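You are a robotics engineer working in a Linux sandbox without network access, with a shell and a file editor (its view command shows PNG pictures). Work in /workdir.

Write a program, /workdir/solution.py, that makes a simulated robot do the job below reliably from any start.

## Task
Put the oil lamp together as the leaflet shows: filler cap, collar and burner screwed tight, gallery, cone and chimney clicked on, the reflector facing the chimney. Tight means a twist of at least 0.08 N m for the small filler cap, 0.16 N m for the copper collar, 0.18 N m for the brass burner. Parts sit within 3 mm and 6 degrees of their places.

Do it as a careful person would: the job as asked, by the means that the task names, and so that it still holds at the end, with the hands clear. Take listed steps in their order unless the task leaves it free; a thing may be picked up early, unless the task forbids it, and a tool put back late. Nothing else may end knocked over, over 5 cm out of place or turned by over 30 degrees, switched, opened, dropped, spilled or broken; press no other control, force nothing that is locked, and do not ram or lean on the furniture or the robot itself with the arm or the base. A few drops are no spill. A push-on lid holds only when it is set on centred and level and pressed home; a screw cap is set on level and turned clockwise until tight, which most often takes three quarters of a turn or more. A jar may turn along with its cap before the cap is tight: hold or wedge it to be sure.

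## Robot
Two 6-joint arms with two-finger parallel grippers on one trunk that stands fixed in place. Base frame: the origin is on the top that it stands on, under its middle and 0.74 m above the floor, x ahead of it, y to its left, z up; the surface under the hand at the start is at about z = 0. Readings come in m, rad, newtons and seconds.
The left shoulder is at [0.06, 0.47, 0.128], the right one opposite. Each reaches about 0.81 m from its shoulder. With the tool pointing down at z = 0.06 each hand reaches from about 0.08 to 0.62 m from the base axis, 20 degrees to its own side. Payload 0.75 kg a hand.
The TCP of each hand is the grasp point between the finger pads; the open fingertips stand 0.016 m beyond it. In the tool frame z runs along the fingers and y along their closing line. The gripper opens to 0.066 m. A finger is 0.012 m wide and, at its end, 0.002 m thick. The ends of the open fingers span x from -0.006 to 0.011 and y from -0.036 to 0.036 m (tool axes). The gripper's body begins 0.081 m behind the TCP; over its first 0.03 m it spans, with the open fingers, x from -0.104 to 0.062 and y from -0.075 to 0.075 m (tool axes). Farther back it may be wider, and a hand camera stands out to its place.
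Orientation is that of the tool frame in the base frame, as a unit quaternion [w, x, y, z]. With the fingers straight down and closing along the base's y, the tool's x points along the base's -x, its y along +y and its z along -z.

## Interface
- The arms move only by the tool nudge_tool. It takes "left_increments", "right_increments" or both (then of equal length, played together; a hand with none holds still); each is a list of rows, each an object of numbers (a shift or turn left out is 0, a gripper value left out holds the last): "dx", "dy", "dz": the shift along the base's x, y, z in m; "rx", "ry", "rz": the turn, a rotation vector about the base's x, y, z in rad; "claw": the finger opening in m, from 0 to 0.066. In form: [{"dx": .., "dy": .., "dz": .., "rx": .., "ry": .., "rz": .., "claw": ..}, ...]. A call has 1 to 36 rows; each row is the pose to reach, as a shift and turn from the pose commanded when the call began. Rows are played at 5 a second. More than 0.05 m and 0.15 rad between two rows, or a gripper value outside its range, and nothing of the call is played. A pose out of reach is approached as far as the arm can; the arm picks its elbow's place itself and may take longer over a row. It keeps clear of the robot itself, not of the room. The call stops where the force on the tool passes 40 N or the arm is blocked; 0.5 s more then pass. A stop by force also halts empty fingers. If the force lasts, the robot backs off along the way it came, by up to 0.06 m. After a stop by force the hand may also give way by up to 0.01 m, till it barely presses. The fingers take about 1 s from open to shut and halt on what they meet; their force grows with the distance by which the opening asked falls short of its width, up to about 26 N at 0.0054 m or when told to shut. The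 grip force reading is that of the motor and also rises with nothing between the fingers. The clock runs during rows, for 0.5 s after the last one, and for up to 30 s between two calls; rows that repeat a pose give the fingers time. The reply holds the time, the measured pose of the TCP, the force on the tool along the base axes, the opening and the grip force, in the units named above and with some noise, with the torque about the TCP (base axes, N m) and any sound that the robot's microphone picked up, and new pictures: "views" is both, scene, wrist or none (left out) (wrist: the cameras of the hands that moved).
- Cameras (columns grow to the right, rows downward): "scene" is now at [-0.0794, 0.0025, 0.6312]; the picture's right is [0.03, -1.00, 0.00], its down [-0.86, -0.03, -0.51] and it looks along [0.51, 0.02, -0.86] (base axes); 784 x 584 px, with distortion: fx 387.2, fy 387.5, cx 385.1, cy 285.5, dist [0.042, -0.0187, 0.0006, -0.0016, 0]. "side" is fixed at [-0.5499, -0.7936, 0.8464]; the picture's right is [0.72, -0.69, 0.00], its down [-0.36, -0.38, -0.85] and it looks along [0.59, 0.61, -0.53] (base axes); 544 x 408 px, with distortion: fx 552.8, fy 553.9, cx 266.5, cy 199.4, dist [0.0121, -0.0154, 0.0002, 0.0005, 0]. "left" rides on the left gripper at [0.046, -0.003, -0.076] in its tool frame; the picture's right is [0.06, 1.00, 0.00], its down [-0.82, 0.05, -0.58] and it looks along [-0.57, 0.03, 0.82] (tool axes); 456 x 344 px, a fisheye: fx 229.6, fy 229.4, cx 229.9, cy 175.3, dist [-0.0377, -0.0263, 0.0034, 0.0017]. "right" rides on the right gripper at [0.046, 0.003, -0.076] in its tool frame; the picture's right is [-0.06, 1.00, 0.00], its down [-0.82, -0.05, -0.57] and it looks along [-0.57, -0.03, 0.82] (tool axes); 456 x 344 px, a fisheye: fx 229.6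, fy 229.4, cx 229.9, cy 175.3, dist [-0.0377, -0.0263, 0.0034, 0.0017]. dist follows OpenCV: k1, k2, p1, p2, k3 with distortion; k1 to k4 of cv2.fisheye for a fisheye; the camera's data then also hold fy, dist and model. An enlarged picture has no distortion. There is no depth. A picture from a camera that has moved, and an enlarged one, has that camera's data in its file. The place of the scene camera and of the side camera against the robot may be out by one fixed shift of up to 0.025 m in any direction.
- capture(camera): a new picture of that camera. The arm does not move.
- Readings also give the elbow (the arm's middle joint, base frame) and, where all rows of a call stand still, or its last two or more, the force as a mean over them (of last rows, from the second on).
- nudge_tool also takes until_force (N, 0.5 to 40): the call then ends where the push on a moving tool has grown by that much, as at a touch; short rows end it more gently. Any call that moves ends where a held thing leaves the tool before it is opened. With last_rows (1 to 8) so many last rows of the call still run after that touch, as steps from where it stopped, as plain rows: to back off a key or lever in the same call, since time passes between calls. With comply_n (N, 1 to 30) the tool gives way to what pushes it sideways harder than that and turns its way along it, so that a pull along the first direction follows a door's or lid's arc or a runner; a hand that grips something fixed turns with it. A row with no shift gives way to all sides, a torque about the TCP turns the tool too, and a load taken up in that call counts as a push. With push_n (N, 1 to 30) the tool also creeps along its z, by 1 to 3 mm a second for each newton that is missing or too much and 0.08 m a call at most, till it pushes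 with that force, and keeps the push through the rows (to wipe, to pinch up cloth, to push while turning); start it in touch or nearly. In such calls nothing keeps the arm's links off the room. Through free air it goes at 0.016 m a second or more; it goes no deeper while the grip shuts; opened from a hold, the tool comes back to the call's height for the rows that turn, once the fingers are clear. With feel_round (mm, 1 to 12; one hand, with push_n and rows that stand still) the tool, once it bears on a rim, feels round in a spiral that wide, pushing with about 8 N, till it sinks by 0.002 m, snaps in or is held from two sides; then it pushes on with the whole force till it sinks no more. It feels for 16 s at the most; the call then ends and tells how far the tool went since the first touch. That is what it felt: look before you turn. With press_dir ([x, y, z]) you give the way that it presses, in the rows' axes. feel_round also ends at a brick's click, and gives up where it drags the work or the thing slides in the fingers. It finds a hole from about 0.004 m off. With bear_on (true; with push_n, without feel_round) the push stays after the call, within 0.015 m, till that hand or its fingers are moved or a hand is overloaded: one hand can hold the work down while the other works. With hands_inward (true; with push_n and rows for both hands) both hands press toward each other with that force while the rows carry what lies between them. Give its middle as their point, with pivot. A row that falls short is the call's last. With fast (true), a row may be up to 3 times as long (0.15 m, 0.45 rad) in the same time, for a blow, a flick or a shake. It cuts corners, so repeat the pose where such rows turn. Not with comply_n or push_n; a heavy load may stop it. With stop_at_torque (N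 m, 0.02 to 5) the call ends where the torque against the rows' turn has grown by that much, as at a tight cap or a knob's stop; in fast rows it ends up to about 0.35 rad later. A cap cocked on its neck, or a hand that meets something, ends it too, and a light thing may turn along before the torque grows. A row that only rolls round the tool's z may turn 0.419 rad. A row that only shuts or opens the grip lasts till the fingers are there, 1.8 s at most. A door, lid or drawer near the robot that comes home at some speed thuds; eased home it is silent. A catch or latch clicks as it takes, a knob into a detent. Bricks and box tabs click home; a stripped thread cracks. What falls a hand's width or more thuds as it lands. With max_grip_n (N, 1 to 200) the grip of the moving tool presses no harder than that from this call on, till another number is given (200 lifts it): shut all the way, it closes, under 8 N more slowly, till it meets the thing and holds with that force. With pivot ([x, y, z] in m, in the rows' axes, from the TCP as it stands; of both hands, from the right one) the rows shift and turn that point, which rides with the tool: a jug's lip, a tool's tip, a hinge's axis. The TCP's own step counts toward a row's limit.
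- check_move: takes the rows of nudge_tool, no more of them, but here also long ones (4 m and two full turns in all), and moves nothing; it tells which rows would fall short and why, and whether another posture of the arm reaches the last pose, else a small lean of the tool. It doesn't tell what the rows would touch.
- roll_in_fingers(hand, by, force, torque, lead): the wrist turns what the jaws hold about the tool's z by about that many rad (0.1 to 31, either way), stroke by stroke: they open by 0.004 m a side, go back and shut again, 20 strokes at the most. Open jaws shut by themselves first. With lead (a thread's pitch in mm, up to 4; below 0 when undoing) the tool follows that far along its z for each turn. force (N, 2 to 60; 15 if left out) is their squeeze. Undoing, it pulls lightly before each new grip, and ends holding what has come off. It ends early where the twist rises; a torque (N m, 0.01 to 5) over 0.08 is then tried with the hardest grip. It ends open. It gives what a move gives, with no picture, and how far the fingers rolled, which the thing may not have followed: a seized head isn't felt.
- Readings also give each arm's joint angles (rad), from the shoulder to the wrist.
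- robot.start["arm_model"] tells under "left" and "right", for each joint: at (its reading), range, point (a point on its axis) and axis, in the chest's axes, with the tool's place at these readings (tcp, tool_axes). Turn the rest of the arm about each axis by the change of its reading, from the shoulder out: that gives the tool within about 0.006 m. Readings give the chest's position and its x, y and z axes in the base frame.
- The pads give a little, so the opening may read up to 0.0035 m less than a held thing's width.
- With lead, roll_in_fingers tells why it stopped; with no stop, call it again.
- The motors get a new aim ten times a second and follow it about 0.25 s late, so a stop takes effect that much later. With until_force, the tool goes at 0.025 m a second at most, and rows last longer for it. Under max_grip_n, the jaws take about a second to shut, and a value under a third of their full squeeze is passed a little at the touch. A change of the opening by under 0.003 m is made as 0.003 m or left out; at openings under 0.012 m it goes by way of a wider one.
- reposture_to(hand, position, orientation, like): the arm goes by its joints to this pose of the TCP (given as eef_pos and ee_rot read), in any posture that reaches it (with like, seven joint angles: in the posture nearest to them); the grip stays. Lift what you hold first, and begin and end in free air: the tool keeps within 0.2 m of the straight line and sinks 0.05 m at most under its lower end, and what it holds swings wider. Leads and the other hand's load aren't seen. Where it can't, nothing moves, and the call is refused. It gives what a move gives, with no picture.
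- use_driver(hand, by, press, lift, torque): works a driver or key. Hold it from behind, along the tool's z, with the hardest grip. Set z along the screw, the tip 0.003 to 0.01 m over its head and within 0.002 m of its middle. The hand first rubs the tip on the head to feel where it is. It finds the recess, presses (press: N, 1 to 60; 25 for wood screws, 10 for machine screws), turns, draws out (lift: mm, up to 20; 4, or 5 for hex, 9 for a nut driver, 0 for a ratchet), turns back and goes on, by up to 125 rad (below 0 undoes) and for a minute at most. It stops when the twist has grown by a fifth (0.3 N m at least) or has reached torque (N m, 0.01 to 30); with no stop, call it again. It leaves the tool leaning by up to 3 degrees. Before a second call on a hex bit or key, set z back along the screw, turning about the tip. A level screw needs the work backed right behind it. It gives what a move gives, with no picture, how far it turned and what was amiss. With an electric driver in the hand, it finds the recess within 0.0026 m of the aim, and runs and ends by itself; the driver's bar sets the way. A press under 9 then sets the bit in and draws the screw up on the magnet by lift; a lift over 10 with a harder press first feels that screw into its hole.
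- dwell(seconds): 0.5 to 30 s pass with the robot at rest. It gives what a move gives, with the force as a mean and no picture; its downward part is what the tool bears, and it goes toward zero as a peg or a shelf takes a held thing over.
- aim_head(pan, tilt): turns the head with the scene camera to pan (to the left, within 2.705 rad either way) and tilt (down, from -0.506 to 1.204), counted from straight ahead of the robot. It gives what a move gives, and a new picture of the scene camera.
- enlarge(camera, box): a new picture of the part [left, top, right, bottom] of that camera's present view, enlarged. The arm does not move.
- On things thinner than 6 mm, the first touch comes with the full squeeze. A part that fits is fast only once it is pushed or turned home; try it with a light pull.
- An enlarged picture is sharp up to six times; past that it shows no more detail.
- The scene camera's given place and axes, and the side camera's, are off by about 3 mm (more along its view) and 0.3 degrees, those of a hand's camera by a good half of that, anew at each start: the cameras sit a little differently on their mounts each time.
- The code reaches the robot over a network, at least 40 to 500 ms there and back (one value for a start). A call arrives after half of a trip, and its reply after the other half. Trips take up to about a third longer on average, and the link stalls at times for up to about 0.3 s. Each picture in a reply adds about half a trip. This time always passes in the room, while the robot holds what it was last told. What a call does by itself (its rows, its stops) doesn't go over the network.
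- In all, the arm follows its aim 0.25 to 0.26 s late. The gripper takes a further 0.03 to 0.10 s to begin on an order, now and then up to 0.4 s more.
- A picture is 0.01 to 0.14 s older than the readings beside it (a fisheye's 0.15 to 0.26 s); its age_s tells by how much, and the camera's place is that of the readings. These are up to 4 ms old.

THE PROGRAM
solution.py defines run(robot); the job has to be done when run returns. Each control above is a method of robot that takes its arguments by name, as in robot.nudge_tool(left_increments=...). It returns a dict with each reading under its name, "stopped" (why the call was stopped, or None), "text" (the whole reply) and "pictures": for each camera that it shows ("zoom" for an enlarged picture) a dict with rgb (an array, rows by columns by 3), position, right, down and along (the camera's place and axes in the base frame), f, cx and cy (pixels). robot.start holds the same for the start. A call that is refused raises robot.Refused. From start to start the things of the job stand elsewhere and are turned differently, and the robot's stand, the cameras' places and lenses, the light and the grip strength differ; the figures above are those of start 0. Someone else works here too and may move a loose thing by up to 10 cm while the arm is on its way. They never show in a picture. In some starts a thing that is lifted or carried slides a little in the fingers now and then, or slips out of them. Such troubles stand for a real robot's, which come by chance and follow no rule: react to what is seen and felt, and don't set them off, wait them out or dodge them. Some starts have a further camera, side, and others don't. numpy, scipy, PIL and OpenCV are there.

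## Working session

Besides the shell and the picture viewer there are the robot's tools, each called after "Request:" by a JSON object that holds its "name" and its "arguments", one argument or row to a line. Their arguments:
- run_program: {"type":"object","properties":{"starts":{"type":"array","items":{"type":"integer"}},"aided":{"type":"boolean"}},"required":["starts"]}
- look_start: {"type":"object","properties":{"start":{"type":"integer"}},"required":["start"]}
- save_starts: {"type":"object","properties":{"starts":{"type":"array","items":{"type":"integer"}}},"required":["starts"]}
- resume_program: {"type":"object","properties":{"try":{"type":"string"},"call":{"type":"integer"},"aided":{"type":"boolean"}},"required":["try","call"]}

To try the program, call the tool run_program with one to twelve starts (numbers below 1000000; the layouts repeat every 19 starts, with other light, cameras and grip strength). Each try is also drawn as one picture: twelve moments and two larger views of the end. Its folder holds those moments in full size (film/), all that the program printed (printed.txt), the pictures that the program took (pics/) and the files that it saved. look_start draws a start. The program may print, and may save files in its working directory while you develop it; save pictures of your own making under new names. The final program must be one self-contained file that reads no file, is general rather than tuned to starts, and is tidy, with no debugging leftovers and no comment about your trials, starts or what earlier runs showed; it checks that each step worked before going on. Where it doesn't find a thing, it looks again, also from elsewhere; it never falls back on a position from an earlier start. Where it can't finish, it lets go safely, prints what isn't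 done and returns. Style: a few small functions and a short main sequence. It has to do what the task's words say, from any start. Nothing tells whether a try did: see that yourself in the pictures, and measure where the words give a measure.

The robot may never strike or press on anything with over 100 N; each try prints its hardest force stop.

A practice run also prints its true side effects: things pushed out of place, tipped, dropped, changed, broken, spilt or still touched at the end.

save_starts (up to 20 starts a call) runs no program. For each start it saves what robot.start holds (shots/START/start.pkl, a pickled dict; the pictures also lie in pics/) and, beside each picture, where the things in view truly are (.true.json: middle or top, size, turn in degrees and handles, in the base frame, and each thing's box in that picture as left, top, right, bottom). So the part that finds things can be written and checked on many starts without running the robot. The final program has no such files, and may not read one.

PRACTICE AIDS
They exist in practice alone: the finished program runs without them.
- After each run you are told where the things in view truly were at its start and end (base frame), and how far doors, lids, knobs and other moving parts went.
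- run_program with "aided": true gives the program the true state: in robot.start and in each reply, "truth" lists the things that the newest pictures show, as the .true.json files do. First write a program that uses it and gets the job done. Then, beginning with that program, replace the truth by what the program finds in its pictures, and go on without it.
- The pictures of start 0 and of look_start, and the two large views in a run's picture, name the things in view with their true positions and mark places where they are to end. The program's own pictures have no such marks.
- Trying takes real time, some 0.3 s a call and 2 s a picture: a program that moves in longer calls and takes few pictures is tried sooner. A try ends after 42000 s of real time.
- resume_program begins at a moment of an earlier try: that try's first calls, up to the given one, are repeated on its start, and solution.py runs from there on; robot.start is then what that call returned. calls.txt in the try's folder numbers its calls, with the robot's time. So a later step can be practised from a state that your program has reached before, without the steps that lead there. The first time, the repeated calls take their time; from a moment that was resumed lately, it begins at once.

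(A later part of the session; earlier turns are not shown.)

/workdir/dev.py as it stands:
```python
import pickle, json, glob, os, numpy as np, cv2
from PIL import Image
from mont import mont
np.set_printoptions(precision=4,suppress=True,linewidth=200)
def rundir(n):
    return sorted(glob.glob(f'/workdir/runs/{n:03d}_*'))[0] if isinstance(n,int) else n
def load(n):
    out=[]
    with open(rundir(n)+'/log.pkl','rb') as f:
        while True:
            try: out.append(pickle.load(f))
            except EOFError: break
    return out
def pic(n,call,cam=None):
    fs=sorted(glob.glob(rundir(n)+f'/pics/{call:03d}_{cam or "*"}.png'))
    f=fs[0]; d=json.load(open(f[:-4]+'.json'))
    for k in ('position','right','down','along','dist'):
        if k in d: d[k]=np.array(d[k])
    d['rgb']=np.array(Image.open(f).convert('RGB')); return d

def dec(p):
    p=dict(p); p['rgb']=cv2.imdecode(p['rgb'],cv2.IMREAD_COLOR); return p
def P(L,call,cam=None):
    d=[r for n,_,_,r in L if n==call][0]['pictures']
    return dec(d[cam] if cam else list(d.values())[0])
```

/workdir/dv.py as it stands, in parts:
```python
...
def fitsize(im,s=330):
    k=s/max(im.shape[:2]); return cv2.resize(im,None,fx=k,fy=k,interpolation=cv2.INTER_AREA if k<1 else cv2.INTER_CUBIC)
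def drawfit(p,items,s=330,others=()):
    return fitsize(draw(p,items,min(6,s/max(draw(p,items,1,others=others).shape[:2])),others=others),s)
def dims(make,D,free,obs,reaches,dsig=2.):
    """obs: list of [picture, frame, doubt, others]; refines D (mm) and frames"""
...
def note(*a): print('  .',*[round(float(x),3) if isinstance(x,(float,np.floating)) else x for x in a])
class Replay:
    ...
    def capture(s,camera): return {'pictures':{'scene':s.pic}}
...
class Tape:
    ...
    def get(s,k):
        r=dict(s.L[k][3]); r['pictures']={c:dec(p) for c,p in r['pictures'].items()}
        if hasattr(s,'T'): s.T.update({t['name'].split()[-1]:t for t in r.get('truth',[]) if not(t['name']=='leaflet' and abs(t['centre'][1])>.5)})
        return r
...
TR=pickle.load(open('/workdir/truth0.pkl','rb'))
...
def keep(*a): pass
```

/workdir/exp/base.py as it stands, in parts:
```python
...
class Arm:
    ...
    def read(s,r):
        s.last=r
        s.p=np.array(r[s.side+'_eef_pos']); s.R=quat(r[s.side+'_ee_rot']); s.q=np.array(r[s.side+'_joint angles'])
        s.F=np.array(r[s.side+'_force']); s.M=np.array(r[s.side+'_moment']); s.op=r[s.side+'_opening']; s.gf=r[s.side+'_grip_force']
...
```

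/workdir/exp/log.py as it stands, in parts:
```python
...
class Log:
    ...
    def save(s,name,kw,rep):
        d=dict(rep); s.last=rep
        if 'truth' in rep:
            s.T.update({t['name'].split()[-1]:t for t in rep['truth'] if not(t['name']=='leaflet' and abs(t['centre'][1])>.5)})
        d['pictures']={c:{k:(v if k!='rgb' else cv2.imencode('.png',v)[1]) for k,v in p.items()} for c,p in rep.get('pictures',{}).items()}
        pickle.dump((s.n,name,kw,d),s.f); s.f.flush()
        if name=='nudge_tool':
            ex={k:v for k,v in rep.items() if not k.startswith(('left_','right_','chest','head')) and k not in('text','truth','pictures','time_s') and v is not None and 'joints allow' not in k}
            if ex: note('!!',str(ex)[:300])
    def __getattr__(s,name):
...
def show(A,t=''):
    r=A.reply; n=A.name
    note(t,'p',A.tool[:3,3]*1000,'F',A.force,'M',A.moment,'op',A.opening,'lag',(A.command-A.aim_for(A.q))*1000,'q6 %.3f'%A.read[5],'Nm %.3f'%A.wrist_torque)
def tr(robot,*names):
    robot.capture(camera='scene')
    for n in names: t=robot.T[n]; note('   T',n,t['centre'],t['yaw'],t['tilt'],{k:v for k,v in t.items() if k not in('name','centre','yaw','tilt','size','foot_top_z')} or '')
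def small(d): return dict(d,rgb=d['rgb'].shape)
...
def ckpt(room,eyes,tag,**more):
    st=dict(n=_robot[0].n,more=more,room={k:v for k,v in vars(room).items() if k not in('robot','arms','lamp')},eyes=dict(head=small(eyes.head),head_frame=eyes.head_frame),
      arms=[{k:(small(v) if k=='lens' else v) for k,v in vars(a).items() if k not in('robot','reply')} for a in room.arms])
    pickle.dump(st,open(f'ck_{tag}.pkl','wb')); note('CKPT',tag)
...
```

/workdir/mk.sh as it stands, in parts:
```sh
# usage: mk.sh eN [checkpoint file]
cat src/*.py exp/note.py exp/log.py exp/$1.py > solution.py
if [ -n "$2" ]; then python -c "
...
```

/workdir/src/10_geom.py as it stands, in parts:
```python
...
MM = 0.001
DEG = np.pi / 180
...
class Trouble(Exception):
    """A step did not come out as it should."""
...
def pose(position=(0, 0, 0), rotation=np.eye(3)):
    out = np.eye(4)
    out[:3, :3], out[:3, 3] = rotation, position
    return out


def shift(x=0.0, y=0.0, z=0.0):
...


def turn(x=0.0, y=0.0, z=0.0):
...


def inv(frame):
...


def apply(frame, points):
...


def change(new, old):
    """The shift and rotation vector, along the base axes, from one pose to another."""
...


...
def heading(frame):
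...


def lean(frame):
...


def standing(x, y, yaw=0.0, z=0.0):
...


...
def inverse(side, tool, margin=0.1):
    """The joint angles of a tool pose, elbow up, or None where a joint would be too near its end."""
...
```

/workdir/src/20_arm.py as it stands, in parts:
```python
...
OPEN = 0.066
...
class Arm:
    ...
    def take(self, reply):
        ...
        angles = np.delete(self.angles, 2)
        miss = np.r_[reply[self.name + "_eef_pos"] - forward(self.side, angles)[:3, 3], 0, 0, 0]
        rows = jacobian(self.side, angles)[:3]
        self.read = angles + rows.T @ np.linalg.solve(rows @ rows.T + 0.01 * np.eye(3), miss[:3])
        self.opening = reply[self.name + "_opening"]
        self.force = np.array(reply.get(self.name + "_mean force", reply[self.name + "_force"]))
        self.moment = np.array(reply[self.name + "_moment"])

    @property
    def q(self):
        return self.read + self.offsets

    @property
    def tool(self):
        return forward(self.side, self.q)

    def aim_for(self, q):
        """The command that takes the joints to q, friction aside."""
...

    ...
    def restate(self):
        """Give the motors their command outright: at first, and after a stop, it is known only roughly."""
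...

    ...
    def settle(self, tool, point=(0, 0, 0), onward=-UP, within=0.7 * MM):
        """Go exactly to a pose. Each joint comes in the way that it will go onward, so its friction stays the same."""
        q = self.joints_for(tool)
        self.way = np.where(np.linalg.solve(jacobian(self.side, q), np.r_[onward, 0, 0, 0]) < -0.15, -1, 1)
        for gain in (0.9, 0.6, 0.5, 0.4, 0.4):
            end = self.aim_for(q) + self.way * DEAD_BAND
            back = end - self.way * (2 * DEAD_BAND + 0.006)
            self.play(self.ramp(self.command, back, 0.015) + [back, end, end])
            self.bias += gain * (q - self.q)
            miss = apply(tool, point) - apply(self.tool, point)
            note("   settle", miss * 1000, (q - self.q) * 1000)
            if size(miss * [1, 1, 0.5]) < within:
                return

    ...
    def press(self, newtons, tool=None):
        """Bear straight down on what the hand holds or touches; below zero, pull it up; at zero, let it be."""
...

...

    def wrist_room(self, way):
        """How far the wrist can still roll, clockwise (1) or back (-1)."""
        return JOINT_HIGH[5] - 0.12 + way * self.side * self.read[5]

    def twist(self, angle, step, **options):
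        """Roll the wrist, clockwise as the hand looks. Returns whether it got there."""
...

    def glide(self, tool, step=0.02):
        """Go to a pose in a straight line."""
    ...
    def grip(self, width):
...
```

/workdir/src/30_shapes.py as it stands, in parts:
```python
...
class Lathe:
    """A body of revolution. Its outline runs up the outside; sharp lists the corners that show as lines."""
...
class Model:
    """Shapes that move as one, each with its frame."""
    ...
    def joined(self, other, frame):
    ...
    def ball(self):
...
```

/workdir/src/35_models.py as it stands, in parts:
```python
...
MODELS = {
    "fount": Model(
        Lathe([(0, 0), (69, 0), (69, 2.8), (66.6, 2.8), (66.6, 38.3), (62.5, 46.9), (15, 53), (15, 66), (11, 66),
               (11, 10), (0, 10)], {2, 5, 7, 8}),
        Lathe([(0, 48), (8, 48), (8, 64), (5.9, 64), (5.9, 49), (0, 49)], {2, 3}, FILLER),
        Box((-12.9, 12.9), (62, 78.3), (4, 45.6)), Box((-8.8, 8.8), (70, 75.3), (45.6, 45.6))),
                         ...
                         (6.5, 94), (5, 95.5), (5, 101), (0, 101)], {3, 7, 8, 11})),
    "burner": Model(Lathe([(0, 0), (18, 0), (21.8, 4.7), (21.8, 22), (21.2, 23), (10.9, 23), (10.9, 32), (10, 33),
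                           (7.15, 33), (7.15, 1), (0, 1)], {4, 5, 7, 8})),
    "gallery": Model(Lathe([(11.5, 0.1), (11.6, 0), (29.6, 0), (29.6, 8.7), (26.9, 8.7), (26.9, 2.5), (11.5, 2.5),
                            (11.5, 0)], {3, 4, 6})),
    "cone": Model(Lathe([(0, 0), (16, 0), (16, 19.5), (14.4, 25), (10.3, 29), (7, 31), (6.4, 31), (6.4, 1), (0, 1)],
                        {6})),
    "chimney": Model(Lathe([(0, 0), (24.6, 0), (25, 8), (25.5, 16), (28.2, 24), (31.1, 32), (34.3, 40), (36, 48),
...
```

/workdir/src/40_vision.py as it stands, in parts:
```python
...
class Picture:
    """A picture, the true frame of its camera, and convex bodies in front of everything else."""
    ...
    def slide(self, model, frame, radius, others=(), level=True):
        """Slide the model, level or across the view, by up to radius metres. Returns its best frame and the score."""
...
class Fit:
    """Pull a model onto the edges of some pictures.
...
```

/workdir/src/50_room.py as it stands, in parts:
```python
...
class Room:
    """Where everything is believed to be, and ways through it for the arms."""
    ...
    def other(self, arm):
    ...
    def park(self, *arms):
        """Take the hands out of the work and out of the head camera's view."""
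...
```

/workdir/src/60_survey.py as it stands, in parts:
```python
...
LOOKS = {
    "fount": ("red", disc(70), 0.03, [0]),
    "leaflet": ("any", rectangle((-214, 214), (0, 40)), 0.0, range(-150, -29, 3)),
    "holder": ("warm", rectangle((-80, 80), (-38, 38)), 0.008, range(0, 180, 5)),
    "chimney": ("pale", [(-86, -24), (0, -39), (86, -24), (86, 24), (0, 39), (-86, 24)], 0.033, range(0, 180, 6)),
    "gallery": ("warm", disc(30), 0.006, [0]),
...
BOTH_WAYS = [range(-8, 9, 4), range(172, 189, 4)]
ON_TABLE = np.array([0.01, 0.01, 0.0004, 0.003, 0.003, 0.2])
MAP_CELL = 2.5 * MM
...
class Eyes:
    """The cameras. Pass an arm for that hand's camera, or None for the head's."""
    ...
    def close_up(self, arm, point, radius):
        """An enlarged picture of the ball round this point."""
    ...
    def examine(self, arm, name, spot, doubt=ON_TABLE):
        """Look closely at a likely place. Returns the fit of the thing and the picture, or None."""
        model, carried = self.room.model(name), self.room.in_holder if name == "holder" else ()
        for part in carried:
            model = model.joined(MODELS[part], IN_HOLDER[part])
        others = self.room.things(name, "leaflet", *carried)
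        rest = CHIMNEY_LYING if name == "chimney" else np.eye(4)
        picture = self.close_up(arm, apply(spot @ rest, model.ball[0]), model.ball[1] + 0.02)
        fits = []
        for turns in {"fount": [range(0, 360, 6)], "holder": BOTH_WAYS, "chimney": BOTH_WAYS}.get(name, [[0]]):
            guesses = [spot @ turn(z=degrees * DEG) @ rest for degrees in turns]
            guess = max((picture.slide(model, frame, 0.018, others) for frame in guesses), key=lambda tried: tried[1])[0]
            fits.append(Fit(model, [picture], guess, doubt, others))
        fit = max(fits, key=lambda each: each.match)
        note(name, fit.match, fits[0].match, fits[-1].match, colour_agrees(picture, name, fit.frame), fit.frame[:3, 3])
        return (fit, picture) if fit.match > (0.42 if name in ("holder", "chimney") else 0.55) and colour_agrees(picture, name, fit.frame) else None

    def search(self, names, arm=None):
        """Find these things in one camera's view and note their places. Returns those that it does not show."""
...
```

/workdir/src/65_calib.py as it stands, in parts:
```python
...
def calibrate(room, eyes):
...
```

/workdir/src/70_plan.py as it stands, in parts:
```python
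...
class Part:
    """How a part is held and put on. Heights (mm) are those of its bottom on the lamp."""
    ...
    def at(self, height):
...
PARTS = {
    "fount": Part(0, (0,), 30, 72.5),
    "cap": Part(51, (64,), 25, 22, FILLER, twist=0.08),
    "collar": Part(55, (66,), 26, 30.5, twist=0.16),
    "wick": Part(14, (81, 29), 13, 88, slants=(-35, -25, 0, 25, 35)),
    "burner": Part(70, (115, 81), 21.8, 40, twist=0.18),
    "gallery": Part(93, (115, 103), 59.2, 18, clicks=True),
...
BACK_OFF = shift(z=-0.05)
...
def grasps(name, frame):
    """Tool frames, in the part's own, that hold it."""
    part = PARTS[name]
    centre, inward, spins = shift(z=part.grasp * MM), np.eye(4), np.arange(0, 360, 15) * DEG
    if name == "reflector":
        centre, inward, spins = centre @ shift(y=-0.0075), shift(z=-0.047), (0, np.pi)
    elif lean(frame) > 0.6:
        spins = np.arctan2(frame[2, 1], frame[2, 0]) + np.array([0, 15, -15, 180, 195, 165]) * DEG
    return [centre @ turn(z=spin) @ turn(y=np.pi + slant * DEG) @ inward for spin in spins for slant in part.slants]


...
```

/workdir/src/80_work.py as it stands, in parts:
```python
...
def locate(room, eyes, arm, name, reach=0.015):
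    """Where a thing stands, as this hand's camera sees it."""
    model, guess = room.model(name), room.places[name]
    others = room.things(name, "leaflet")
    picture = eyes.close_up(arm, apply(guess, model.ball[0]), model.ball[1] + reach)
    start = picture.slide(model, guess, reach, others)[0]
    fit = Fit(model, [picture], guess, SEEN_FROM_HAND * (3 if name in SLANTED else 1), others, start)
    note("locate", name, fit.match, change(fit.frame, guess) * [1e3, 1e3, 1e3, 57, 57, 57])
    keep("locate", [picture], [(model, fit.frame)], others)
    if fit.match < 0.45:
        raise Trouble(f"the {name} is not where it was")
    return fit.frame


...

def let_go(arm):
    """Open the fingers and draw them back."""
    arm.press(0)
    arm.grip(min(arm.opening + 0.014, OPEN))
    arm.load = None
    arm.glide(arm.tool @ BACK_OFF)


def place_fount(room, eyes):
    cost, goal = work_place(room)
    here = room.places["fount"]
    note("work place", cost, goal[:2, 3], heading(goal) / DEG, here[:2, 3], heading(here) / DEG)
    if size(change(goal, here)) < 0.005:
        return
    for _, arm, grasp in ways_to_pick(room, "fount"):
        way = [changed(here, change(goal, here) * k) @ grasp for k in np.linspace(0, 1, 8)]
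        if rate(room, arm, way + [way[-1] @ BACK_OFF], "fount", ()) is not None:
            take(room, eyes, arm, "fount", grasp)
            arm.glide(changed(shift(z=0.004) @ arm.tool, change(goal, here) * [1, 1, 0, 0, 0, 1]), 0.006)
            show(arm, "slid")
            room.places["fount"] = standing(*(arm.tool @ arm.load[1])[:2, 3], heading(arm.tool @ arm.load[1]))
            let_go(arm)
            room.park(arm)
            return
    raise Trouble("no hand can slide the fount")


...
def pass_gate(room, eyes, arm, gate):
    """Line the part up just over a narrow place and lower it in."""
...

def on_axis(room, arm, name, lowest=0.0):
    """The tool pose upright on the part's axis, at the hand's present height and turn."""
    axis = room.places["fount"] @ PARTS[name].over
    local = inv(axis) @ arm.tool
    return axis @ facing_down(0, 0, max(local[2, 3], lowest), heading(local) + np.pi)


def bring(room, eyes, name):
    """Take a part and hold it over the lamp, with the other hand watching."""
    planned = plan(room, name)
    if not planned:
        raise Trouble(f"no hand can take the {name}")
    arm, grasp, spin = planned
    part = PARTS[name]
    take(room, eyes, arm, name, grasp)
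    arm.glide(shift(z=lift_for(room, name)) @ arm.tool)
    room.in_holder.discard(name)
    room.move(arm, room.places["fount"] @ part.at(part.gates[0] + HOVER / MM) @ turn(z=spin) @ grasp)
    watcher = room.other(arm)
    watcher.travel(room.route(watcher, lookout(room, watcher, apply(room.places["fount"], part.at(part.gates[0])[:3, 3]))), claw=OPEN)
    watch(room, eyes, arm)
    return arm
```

```bash
cd /workdir && cat > t6.py <<'E'
from dv import *
ims=[]
for run in ('028_start5','028_start11','023_start0','023_start3','023_start7','023_start18'):
    try: L=load('runs/'+run); N=open('runs/'+run+'/notes.txt').read().split('\n')
    except Exception as e: print(run,e); continue
    k=[int(l.split()[0][1:]) for l in N if ' burner 0.' in l][-1]
    im=P(L,k)['rgb']; ims.append(fitsize(im[60:-60,160:-160],400))
print(TR[5]['burner'])
cv2.imwrite('v/a.png',np.hstack(ims)[...,::-1])
E
python t6.py; ls runs | tail -22; ls -t pics | head
```

```text
023_start0 [Errno 2] No such file or directory: 'runs/023_start0/log.pkl'
023_start3 [Errno 2] No such file or directory: 'runs/023_start3/log.pkl'
023_start7 [Errno 2] No such file or directory: 'runs/023_start7/log.pkl'
022_start3
022_start4
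022_start5
022_start6
022_start7
022_start8
022_start9
023_start10
023_start12
023_start13
023_start14
023_start15
023_start16
023_start17
023_start18
024_start5
025_start5
026_start5
027_start5
028_start11
028_start5
029_start5Traceback (most recent call last):
  File "/workdir/t6.py", line 6, in <module>
    k=[int(l.split()[0][1:]) for l in N if ' burner 0.' in l][-1]
      ~~~~~~~~~~~~~~~~~~~~~~~~~~~~~~~~~~~~~~~~~~~~~~~~~~~~~~~^^^^
IndexError: list index out of range
```

View /workdir/v/a.png

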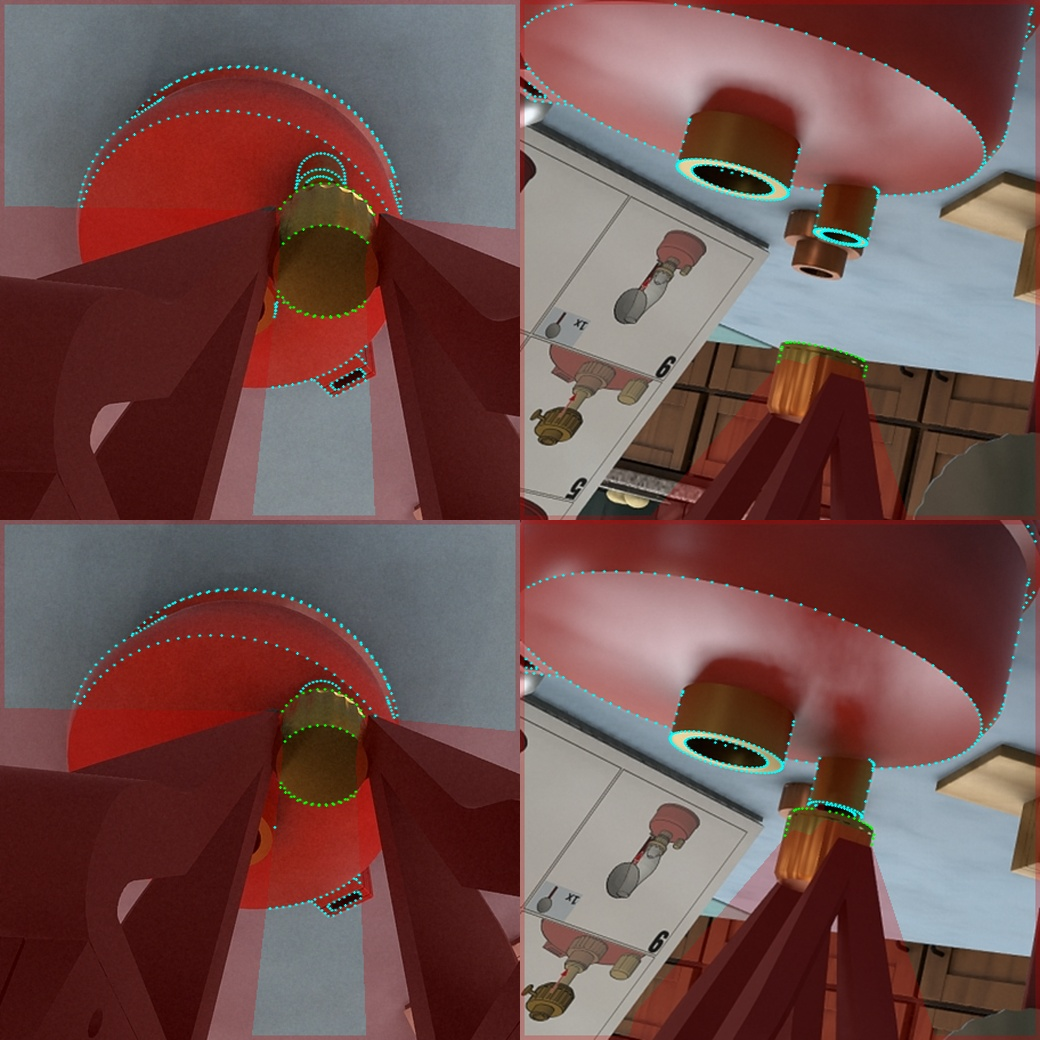

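```bash
cd /workdir && cat > t6.py <<'E'
from dv import *
ims=[]
for run in ('028_start5','028_start11','023_start10','023_start12','023_start13','023_start14','023_start15','023_start16'):
    L=load('runs/'+run); N=open('runs/'+run+'/notes.txt').read().split('\n')
    ks=[int(l.split()[0][1:]) for l in N if ' burner 0.' in l]
    if not ks: print(run,N[-12:]); continue
    im=P(L,ks[-1])['rgb']; ims.append(cv2.resize(im[130:-130,230:-230],(400,400),interpolation=cv2.INTER_CUBIC))
    print(run,[ (t['yaw'],t['size']) for t in L[0][3].get('truth',[]) if 'burner' in t['name']])
ims+=[ims[0]*0]*(8-len(ims))
cv2.imwrite('v/a.png',np.vstack([np.hstack(ims[:4]),np.hstack(ims[4:])])[...,::-1])
E
python t6.py
```

```text
028_start5 [(-111.0, [0.056, 0.044, 0.033])]
028_start11 [(128.0, [0.056, 0.044, 0.033])]
023_start10 ['fount 0.875 0.875 0.875 True [ 0.25  0.   -0.  ]', 'holder 0.646 0.257 0.646 True [0.3  0.26 0.  ]', 'chimney 0.672 0.265 0.672 True [ 0.44 -0.22  0.05]', 'gallery 0.833 0.833 0.833 True [ 0.19 -0.18  0.  ]', 'burner 0.946 0.946 0.946 True [ 0.08 -0.18  0.  ]', 'collar 0.792 0.792 0.792 True [0.12 0.17 0.  ]', 'cone 0.789 0.789 0.789 True [ 0.16 -0.3   0.  ]', 'cap 0.4 0.4 0.4 False [-0.03 -0.58 -0.  ]', 'cap 0.87 0.87 0.87 True [0.06 0.31 0.  ]', 'MISSING []', 'CMP refl[11  2] foun[11  0]0 leaf[11  4]-1 hold[10  2]0 chim[11 -1] gall[11 -3] burn[5 1] coll[9 0] cone[10 -3] cap[8 1] ', '']
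023_start12 ['fount 0.935 0.935 0.935 True [ 0.38  0.01 -0.  ]', 'holder 0.613 0.24 0.613 True [0.29 0.26 0.  ]', 'chimney 0.75 0.75 0.201 True [ 0.49 -0.16  0.05]', 'gallery 0.809 0.809 0.809 True [ 0.24 -0.22  0.  ]', 'burner 0.407 0.407 0.407 False [ 0.21  0.04 -0.  ]', 'burner 0.852 0.852 0.852 True [ 0.41 -0.3   0.  ]', 'collar 0.826 0.826 0.826 True [0.21 0.05 0.  ]', 'cone 0.862 0.862 0.862 True [ 0.15 -0.17  0.  ]', 'cap 0.66 0.66 0.66 True [ 0.08  0.02 -0.  ]', 'MISSING []', 'CMP refl[ 5 -2] foun[ 2 -5]0 leaf[  1 -11]0 hold[5 0]0 chim[ 1 -7] gall[-2 -5] burn[-3 -1] coll[ 1 -3] cone[-2 -3] cap[ 0 -1] ', '']
023_start13 ['fount 0.896 0.896 0.896 True [ 0.14 -0.04  0.  ]', 'holder 0.722 0.248 0.722 True [0.22 0.27 0.  ]', 'chimney 0.628 0.628 0.16 True [ 0.24 -0.27  0.05]', 'gallery 0.349 0.349 0.349 True [ 0.3  -0.03 -0.  ]', 'gallery 0.818 0.818 0.818 True [ 0.31 -0.11  0.  ]', 'burner 0.925 0.925 0.925 True [ 0.3  -0.02  0.  ]', 'collar 0.878 0.878 0.878 True [0.35 0.08 0.  ]', 'cone 0.925 0.925 0.925 True [ 0.07 -0.18  0.  ]', 'cap 0.88 0.88 0.88 True [0.17 0.15 0.  ]', 'MISSING []', 'CMP refl[1 2] foun[2 0]0 leaf[2 5]-1 hold[1 2]0 chim[ 2 -2] gall[ 3 -1] burn[6 5] coll[2 2] cone[ 2 -1] cap[0 0] ', '']
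023_start14 ['fount 0.893 0.893 0.893 True [ 0.35  0.01 -0.  ]', 'holder 0.663 0.242 0.663 True [0.41 0.24 0.  ]', 'chimney 0.54 0.54 0.302 True [ 0.26 -0.39  0.05]', 'gallery 0.756 0.756 0.756 True [ 0.19 -0.07  0.  ]', 'burner 0.419 0.419 0.419 False [ 0.28  0.23 -0.  ]', 'burner 0.861 0.861 0.861 True [ 0.41 -0.29  0.  ]', 'collar 0.873 0.873 0.873 True [0.29 0.23 0.  ]', 'cone 0.926 0.926 0.926 True [ 0.44 -0.21  0.  ]', 'cap 0.92 0.92 0.92 True [0.19 0.3  0.  ]', 'MISSING []', 'CMP refl[5 2] foun[4 0]0 leaf[ 4 -3]0 hold[4 2]0 chim[ 3 -6] gall[ 2 -1] burn[10 -4] coll[3 1] cone[ 4 -2] cap[1 2] ', '']
023_start15 ['  -1.34  -2.93]', 'fount 0.911 0.911 0.911 True [ 0.33  0.13 -0.  ]', 'holder 0.753 0.173 0.753 True [0.31 0.32 0.  ]', 'chimney 0.723 0.723 0.228 True [ 0.41 -0.26  0.05]', 'gallery 0.846 0.846 0.846 True [ 0.14 -0.21  0.  ]', 'burner 0.919 0.919 0.919 True [ 0.28 -0.05  0.  ]', 'collar 0.851 0.851 0.851 True [0.   0.24 0.  ]', 'cone 0.846 0.846 0.846 True [ 0.29 -0.22  0.  ]', 'cap 0.88 0.88 0.88 True [ 0.36 -0.03  0.  ]', 'MISSING []', 'CMP refl[-3  0] foun[-2 -1]0 leaf[-1 11]-1 hold[-3 -1]0 chim[-4 -3] gall[-4 -4] burn[-4 -8] coll[-5  0] cone[-3 -4] cap[-2 -3] ', '']
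023_start16 ['holder 0.508 0.329 0.508 True [0.27 0.36 0.  ]', 'chimney 0.615 0.147 0.615 True [ 0.2  -0.25  0.05]', 'gallery 0.264 0.264 0.264 True [0.38 0.06 0.  ]', 'gallery 0.808 0.808 0.808 True [ 0.39 -0.22  0.  ]', 'burner 0.921 0.921 0.921 True [0.37 0.06 0.  ]', 'collar 0.85 0.85 0.85 True [0.25 0.2  0.  ]', 'cone 0.055 0.055 0.055 True [ 0.16 -0.12  0.  ]', 'cone 0.872 0.872 0.872 True [0.05 0.17 0.  ]', 'cap 0.83 0.83 0.83 True [ 0.01  0.29 -0.  ]', 'MISSING []', 'CMP refl[3 1] foun[ 3 -2]0 leaf[ 3 -3]1 hold[3 1]1 chim[ 2 -3] gall[ 5 -3] burn[ 9 -5] coll[ 3 -1] cone[2 0] cap[ 1 -1] ', '']
```

View /workdir/v/a.png

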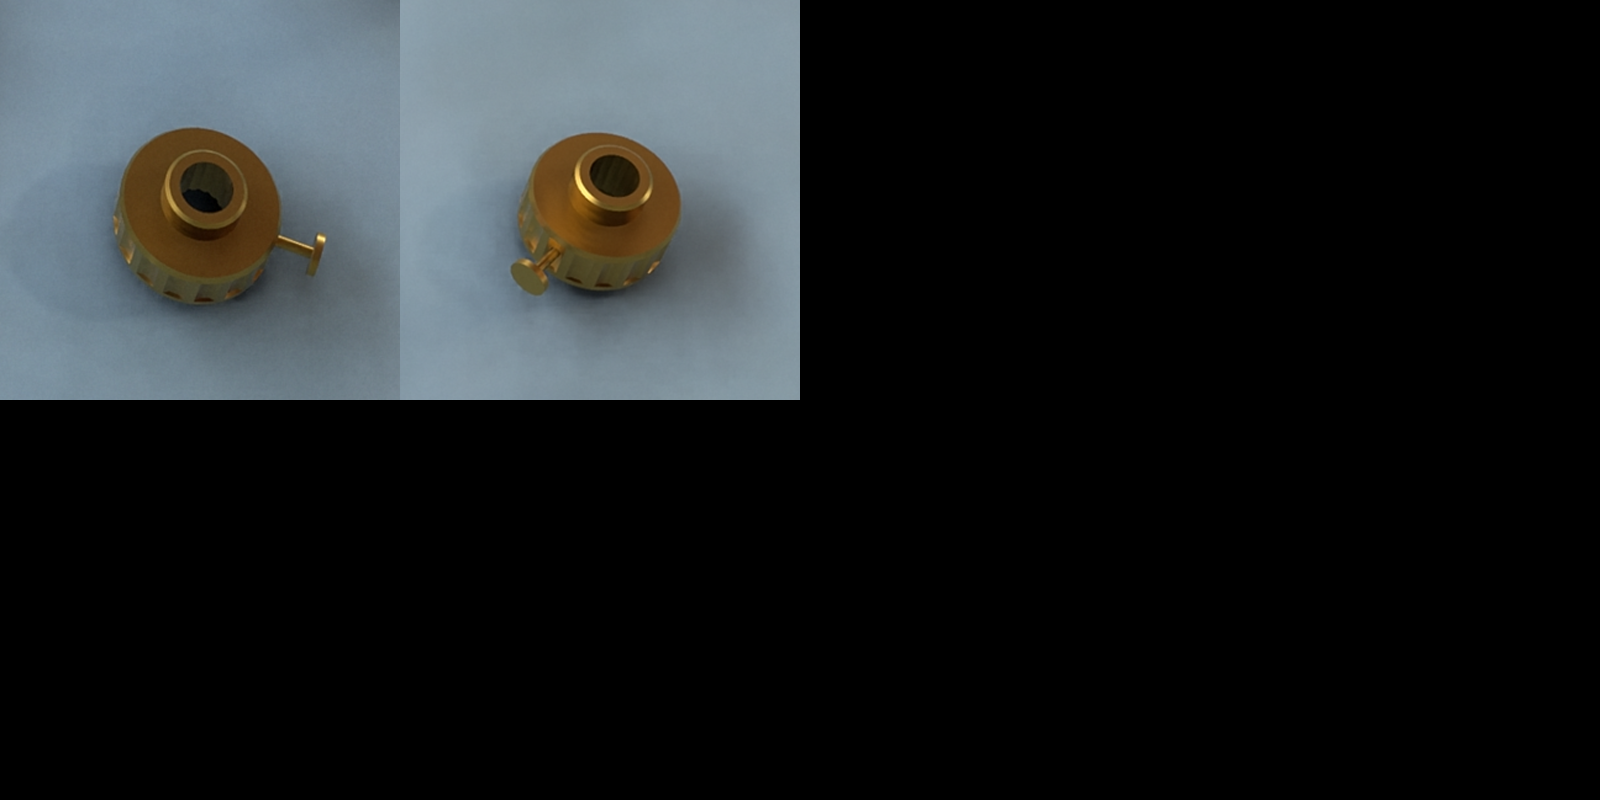

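```bash
cd /workdir && cat > t6.py <<'E'
from dv import *
obs=[]
def make(g):
    return Model(MODELS['burner'].pieces[0][1],Lathe([(0,22),(g.s,22),(g.s,g.a),(g.r,g.a),(g.r,g.b),(0,g.b)],{3,4},shift(z=g.z*MM)@turn(y=np.pi/2)))
D=dict(s=1.3,a=32,b=34,r=6,z=17.5); m=make(type('G',(),D))
for run in ('028_start5','028_start11'):
    L=load('runs/'+run); N=open('runs/'+run+'/notes.txt').read().split('\n')
    k=[int(l.split()[0][1:]) for l in N if ' burner 0.' in l][-1]
    st=pickle.load(open('runs/'+run+'/ck_survey.pkl','rb'))
    p=Picture(P(L,k),st['eyes']['head_frame']); f=st['room']['places']['burner']
    sc=[(p.slide(m,standing(*f[:2,3],a*DEG),.001)[1],a) for a in range(0,360,6)]
    print(sorted(sc)[::-1][:6],np.median([s for s,a in sc]))
    obs.append([p,standing(*f[:2,3],max(sc)[1]*DEG),ON_TABLE,()])
D,m=dims(make,D,list(D),obs,(12,8,6,4,3,3,3))
cv2.imwrite('v/a.png',np.hstack([cv2.resize(drawfit(o[0],[(m,o[1])],500),(500,420)) for o in obs])[...,::-1]); print([heading(o[1])/DEG for o in obs])
E
python t6.py
```

```text
[(0.7812857627868652, 246), (0.7687031030654907, 240), (0.7660868763923645, 252), (0.7341639399528503, 258), (0.726144552230835, 234), (0.7168442010879517, 156)] 0.6890707910060883
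[(0.7313267588615417, 126), (0.7127718925476074, 132), (0.7066063284873962, 168), (0.7013801336288452, 150), (0.7001633644104004, 174), (0.6927828192710876, 144)] 0.6527369320392609
s=1.04, a=32.23, b=34.21, r=5.85, z=15.04
match [0.89 0.93]
[np.float64(-111.96461563153349), np.float64(127.88722930848611)]
```

View /workdir/v/a.png

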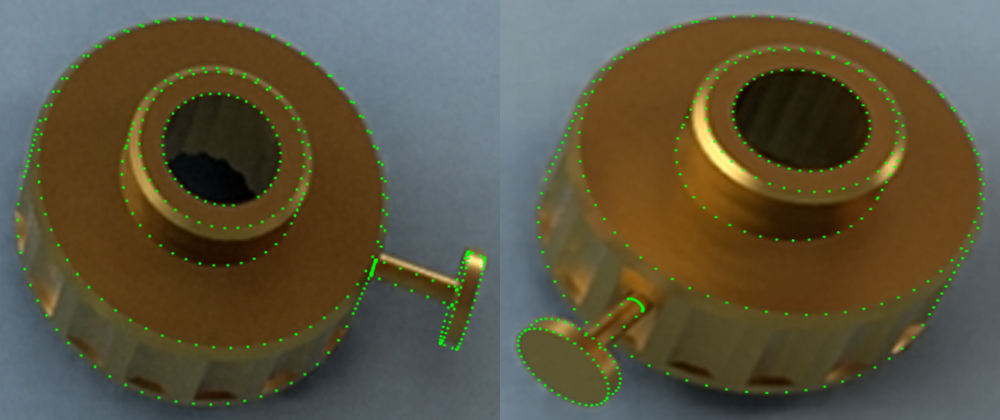

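```bash
cd /workdir && python - <<'E'
s=open('src/35_models.py').read()
s=s.replace('''    "burner": Model(Lathe([(0, 0), (18, 0), (21.8, 4.7), (21.8, 22), (21.2, 23), (10.9, 23), (10.9, 32), (10, 33),
                           (7.15, 33), (7.15, 1), (0, 1)], {4, 5, 7, 8})),
''','''    "burner": Model(
        Lathe([(0, 0), (18, 0), (21.8, 4.7), (21.8, 22), (21.2, 23), (10.9, 23), (10.9, 32), (10, 33), (7.15, 33),
               (7.15, 1), (0, 1)], {4, 5, 7, 8}),
        Lathe([(0, 22), (1.2, 22), (1.2, 32.2), (5.9, 32.2), (5.9, 34.2), (0, 34.2)], {3, 4},
              shift(z=0.015) @ turn(y=np.pi / 2))),
''')
open('src/35_models.py','w').write(s)
s=open('src/60_survey.py').read()
s=s.replace('''        for turns in {"fount": [range(0, 360, 6)], "holder": BOTH_WAYS, "chimney": BOTH_WAYS}.get(name, [[0]]):''','''        for turns in TURNS.get(name, [[0]]):''')
s=s.replace('''ON_TABLE =''','''TURNS = {"fount": [range(0, 360, 6)], "burner": [range(0, 360, 8)], "holder": BOTH_WAYS, "chimney": BOTH_WAYS}
ON_TABLE =''')
open('src/60_survey.py','w').write(s)
s=open('src/70_plan.py').read()
s=s.replace('Part(51, (64,)','Part(52, (64,)').replace('Part(55, (66,), 26, 30.5,','Part(54, (66,), 40, 19,').replace('Part(70, (115, 81), 21.8, 40,','Part(68, (115, 80), 43.6, 22,').replace('Part(14, (81, 29)','Part(13, (80, 28)')
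s=s.replace('''    elif lean(frame) > 0.6:''','''    elif name == "burner":
        spins = spins[np.abs(np.cos(spins)) > 0.7]
    elif lean(frame) > 0.6:''')
open('src/70_plan.py','w').write(s)
s=open('src/80_work.py').read()
s=s.replace('''    start = picture.slide(model, guess, reach, others)[0]
    fit = Fit(model, [picture], guess, SEEN''','''    turned = [guess @ turn(z=degrees * DEG) for degrees in (range(-40, 41, 8) if name == "burner" else [0])]
    start = max((picture.slide(model, frame, reach, others) for frame in turned), key=lambda tried: tried[1])[0]
    guess = pose(guess[:3, 3], start[:3, :3])
    fit = Fit(model, [picture], guess, SEEN''')
s=s.replace('''def let_go(arm):
    """Open the fingers and draw them back."""
    arm.press(0)
    arm.grip(min(arm.opening + 0.014, OPEN))
    arm.load = None
    arm.glide(arm.tool @ BACK_OFF)
''','''def let_go(room, arm):
    """Open the fingers and draw them back. What they held stands upright."""
    arm.press(0)
    name, held = arm.load
    frame = arm.tool @ held
    arm.grip(min(arm.opening + 0.016, OPEN))
    room.places[name], arm.load = standing(*frame[:2, 3], heading(frame), frame[2, 3]), None
    arm.glide(arm.tool @ BACK_OFF)
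''')
s=s.replace('''shift(z=0.004) @ arm.tool''','''shift(z=0.012) @ arm.tool''')
s=s.replace('''            room.places["fount"] = standing(*(arm.tool @ arm.load[1])[:2, 3], heading(arm.tool @ arm.load[1]))
            let_go(arm)
''','''            arm.glide(goal @ shift(z=-0.002) @ grasp, 0.006)
            show(arm, "down")
            let_go(room, arm)
''')
a=s.index('def on_axis('); b=s.index('def bring(')
s=s[:a]+'''def grasp_for_stroke(room, arm, name):
    """The upright grasp that leaves the wrist the longest clockwise turn."""
    frame = room.places[name]
    upright = [(grasp, inverse(arm.side, frame @ grasp)) for grasp in grasps(name, frame) if grasp[2, 2] < -0.999]
    return max(((grasp, q) for grasp, q in upright if q is not None), key=lambda way: arm.side * way[1][5])[0]


def screw_tight(room, eyes, arm, name):
    """Run the part down its thread, then twist it slowly, bearing on it so that the fount stays put."""
    last_turns = []
    for _ in range(12):
        take(room, eyes, arm, name, grasp_for_stroke(room, arm, name))
        if last_turns:
            arm.press(last_turns.pop(0))
            show(arm, "pressed")
            tight = not arm.twist(0.7, 0.03, stop_at_torque=1.5 * PARTS[name].twist + 0.03)
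        else:
            arm.press(4)
            tight = False
            if not arm.twist(arm.wrist_room(1), 0.25, stop_at_torque=0.06):
                last_turns = [8, 14, 20]
        show(arm, "twisted")
        let_go(room, arm)
        arm.restate()
        tr(room.robot, name, "fount")
        if tight:
            return
    raise Trouble(f"the {name} does not get tight")


'''+s[b:]
s+='''

def confirm(room, eyes, name):
    """See, with the hands away, that the part sits in its place; from then on it counts as part of the lamp."""
    part, model = PARTS[name], MODELS[name]
    room.park()
    frame = room.places.pop(name)
    if eyes.search(["fount"]):
        raise Trouble("the lamp is not to be seen")
    lamp = room.places["fount"]
    guess = lamp @ part.at(part.seat) @ turn(z=heading(inv(lamp) @ frame))
    picture = eyes.close_up(None, apply(guess, model.ball[0]), model.ball[1] + 0.02)
    fit = Fit(model, [picture], guess, np.array([0.0004, 0.0004, 0.005, 0.01, 0.01, 0.2]), [(room.lamp, lamp)])
    note("confirm", name, fit.match, change(fit.frame, guess) * [1e3, 1e3, 1e3, 57, 57, 57])
    keep("confirm", [picture], [(model, fit.frame), (room.lamp, lamp)], [])
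    room.mounted[name] = part.at(part.seat) @ turn(z=heading(inv(lamp) @ fit.frame))
    room.lamp = room.lamp.joined(model, room.mounted[name])
'''
open('src/80_work.py','w').write(s)
s=open('exp/log.py').read()
s=s.replace("    robot.capture(camera='scene')\n    for n in names","    if not robot.T: return\n    robot.capture(camera='scene')\n    for n in names")
s=s.replace(",'lag',(A.command-A.aim_for(A.q))*1000","").replace(",'Nm %.3f'%A.wrist_torque","").replace("str(ex)[:300]","str({k:v for k,v in ex.items() if not k.startswith('stopped in')})[:120]")
open('exp/log.py','w').write(s)
s=open('src/20_arm.py').read()
a=s.index('    @property\n    def wrist_torque'); b=s.index('    def wrist_room')
s=s[:a]+s[b:]
s=s.replace('note("   settle", miss * 1000, (q - self.q) * 1000)','note("   settle", miss * 1000)')
open('src/20_arm.py','w').write(s)
E
cat > exp/e16.py <<'E'
def run(robot):
    robot=Log(robot); room=Room(robot); eyes=Eyes(room)
    calibrate(room,eyes); note('MISSING',eyes.search(list(LOOKS))); ckpt(room,eyes,'survey')
    place_fount(room,eyes); note(room.places['fount'][:3,3]); eyes.search(['fount']); tr(robot,'fount'); ckpt(room,eyes,'placed')
    for name in ('cap','collar'):
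        eyes.search([name])
        A=bring(room,eyes,name)
        pass_gate(room,eyes,A,PARTS[name].gates[0]); let_go(room,A); room.park(room.other(A)); tr(robot,name,'fount'); ckpt(room,eyes,name+'_in')
        screw_tight(room,eyes,A,name); confirm(room,eyes,name); ckpt(room,eyes,name)
E
sh mk.sh e16
```

```text
(no output)
```

Request:
{"name": "run_program", "arguments": {
  "starts": [5,0],
  "aided": true
}}

```text
start 5: the program ran to its end; ended at 488 s after 291 calls; force stops 0; side effects: none; picture: runs/030_start5/film.png
truly, at the start (base frame, m): lamp fount middle [0.234, 0.051, 0.033], turned -109.0 degrees; lamp wick middle [0.201, 0.326, 0.056], turned -52.0 degrees; tin reflector middle [0.241, 0.264, 0.097], turned -52.0 degrees; small filler cap middle [0.074, 0.264, 0.01], turned 105.0 degrees; copper collar middle [0.388, 0.277, 0.013], turned 73.0 degrees; brass burner middle [0.156, -0.124, 0.017], turned -111.0 degrees; pronged gallery middle [0.427, -0.298, 0.007], turned 64.0 degrees; flame cone middle [0.382, 0.074, 0.016], turned 132.0 degrees; glass chimney middle [0.259, -0.222, 0.031], turned -162.0 degrees; wick holder middle [0.23, 0.29, 0.023], turned -52.0 degrees; leaflet middle [0.551, 0.107, 0.133], turned -91.0 degrees
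truly, at the end (base frame, m): lamp fount middle [0.224, 0.044, 0.033], turned -97.0 degrees; lamp wick middle [0.201, 0.326, 0.056], turned -52.0 degrees; tin reflector middle [0.241, 0.264, 0.097], turned -52.0 degrees; small filler cap middle [0.212, 0.096, 0.062], turned 128.0 degrees; copper collar middle [0.219, 0.045, 0.068], turned 53.0 degrees; brass burner middle [0.156, -0.124, 0.017], turned -111.0 degrees; pronged gallery middle [0.427, -0.298, 0.007], turned 64.0 degrees; flame cone middle [0.382, 0.074, 0.016], turned 132.0 degrees; glass chimney middle [0.259, -0.222, 0.031], turned -162.0 degrees; wick holder middle [0.23, 0.29, 0.023], turned -52.0 degrees; leaflet middle [0.48, -0.781, 0.133], turned 0.0 degrees

start 0: the program ran to its end; ended at 660 s after 360 calls; force stops 0; side effects: none; picture: runs/030_start0/film.png
truly, at the start (base frame, m): lamp fount middle [0.255, -0.079, 0.033], turned -109.0 degrees; lamp wick middle [0.178, 0.341, 0.056], turned -66.0 degrees; tin reflector middle [0.202, 0.271, 0.097], turned -66.0 degrees; small filler cap middle [0.172, 0.076, 0.01], turned -16.0 degrees; copper collar middle [0.238, 0.122, 0.013], turned -175.0 degrees; brass burner middle [0.142, 0.148, 0.017], turned 111.0 degrees; pronged gallery middle [0.073, -0.173, 0.007], turned -81.0 degrees; flame cone middle [0.352, 0.13, 0.016], turned 43.0 degrees; glass chimney middle [0.31, -0.274, 0.031], turned 11.0 degrees; leaflet middle [0.519, -0.015, 0.133], turned -85.0 degrees; wick holder middle [0.197, 0.299, 0.023], turned -66.0 degrees
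truly, at the end (base frame, m): lamp fount middle [0.219, -0.022, 0.033], turned -73.0 degrees; lamp wick middle [0.178, 0.341, 0.056], turned -66.0 degrees; tin reflector middle [0.202, 0.271, 0.097], turned -66.0 degrees; small filler cap middle [0.187, 0.021, 0.062], turned -8.0 degrees; copper collar middle [0.215, -0.023, 0.068], turned 176.0 degrees; brass burner middle [0.044, 0.159, 0.017], turned 105.0 degrees; pronged gallery middle [0.073, -0.173, 0.007], turned -81.0 degrees; flame cone middle [0.352, 0.13, 0.016], turned 43.0 degrees; glass chimney middle [0.31, -0.274, 0.031], turned 11.0 degrees; wick holder middle [0.197, 0.299, 0.023], turned -66.0 degrees; leaflet middle [0.43, -0.781, 0.133], turned 0.0 degrees
```

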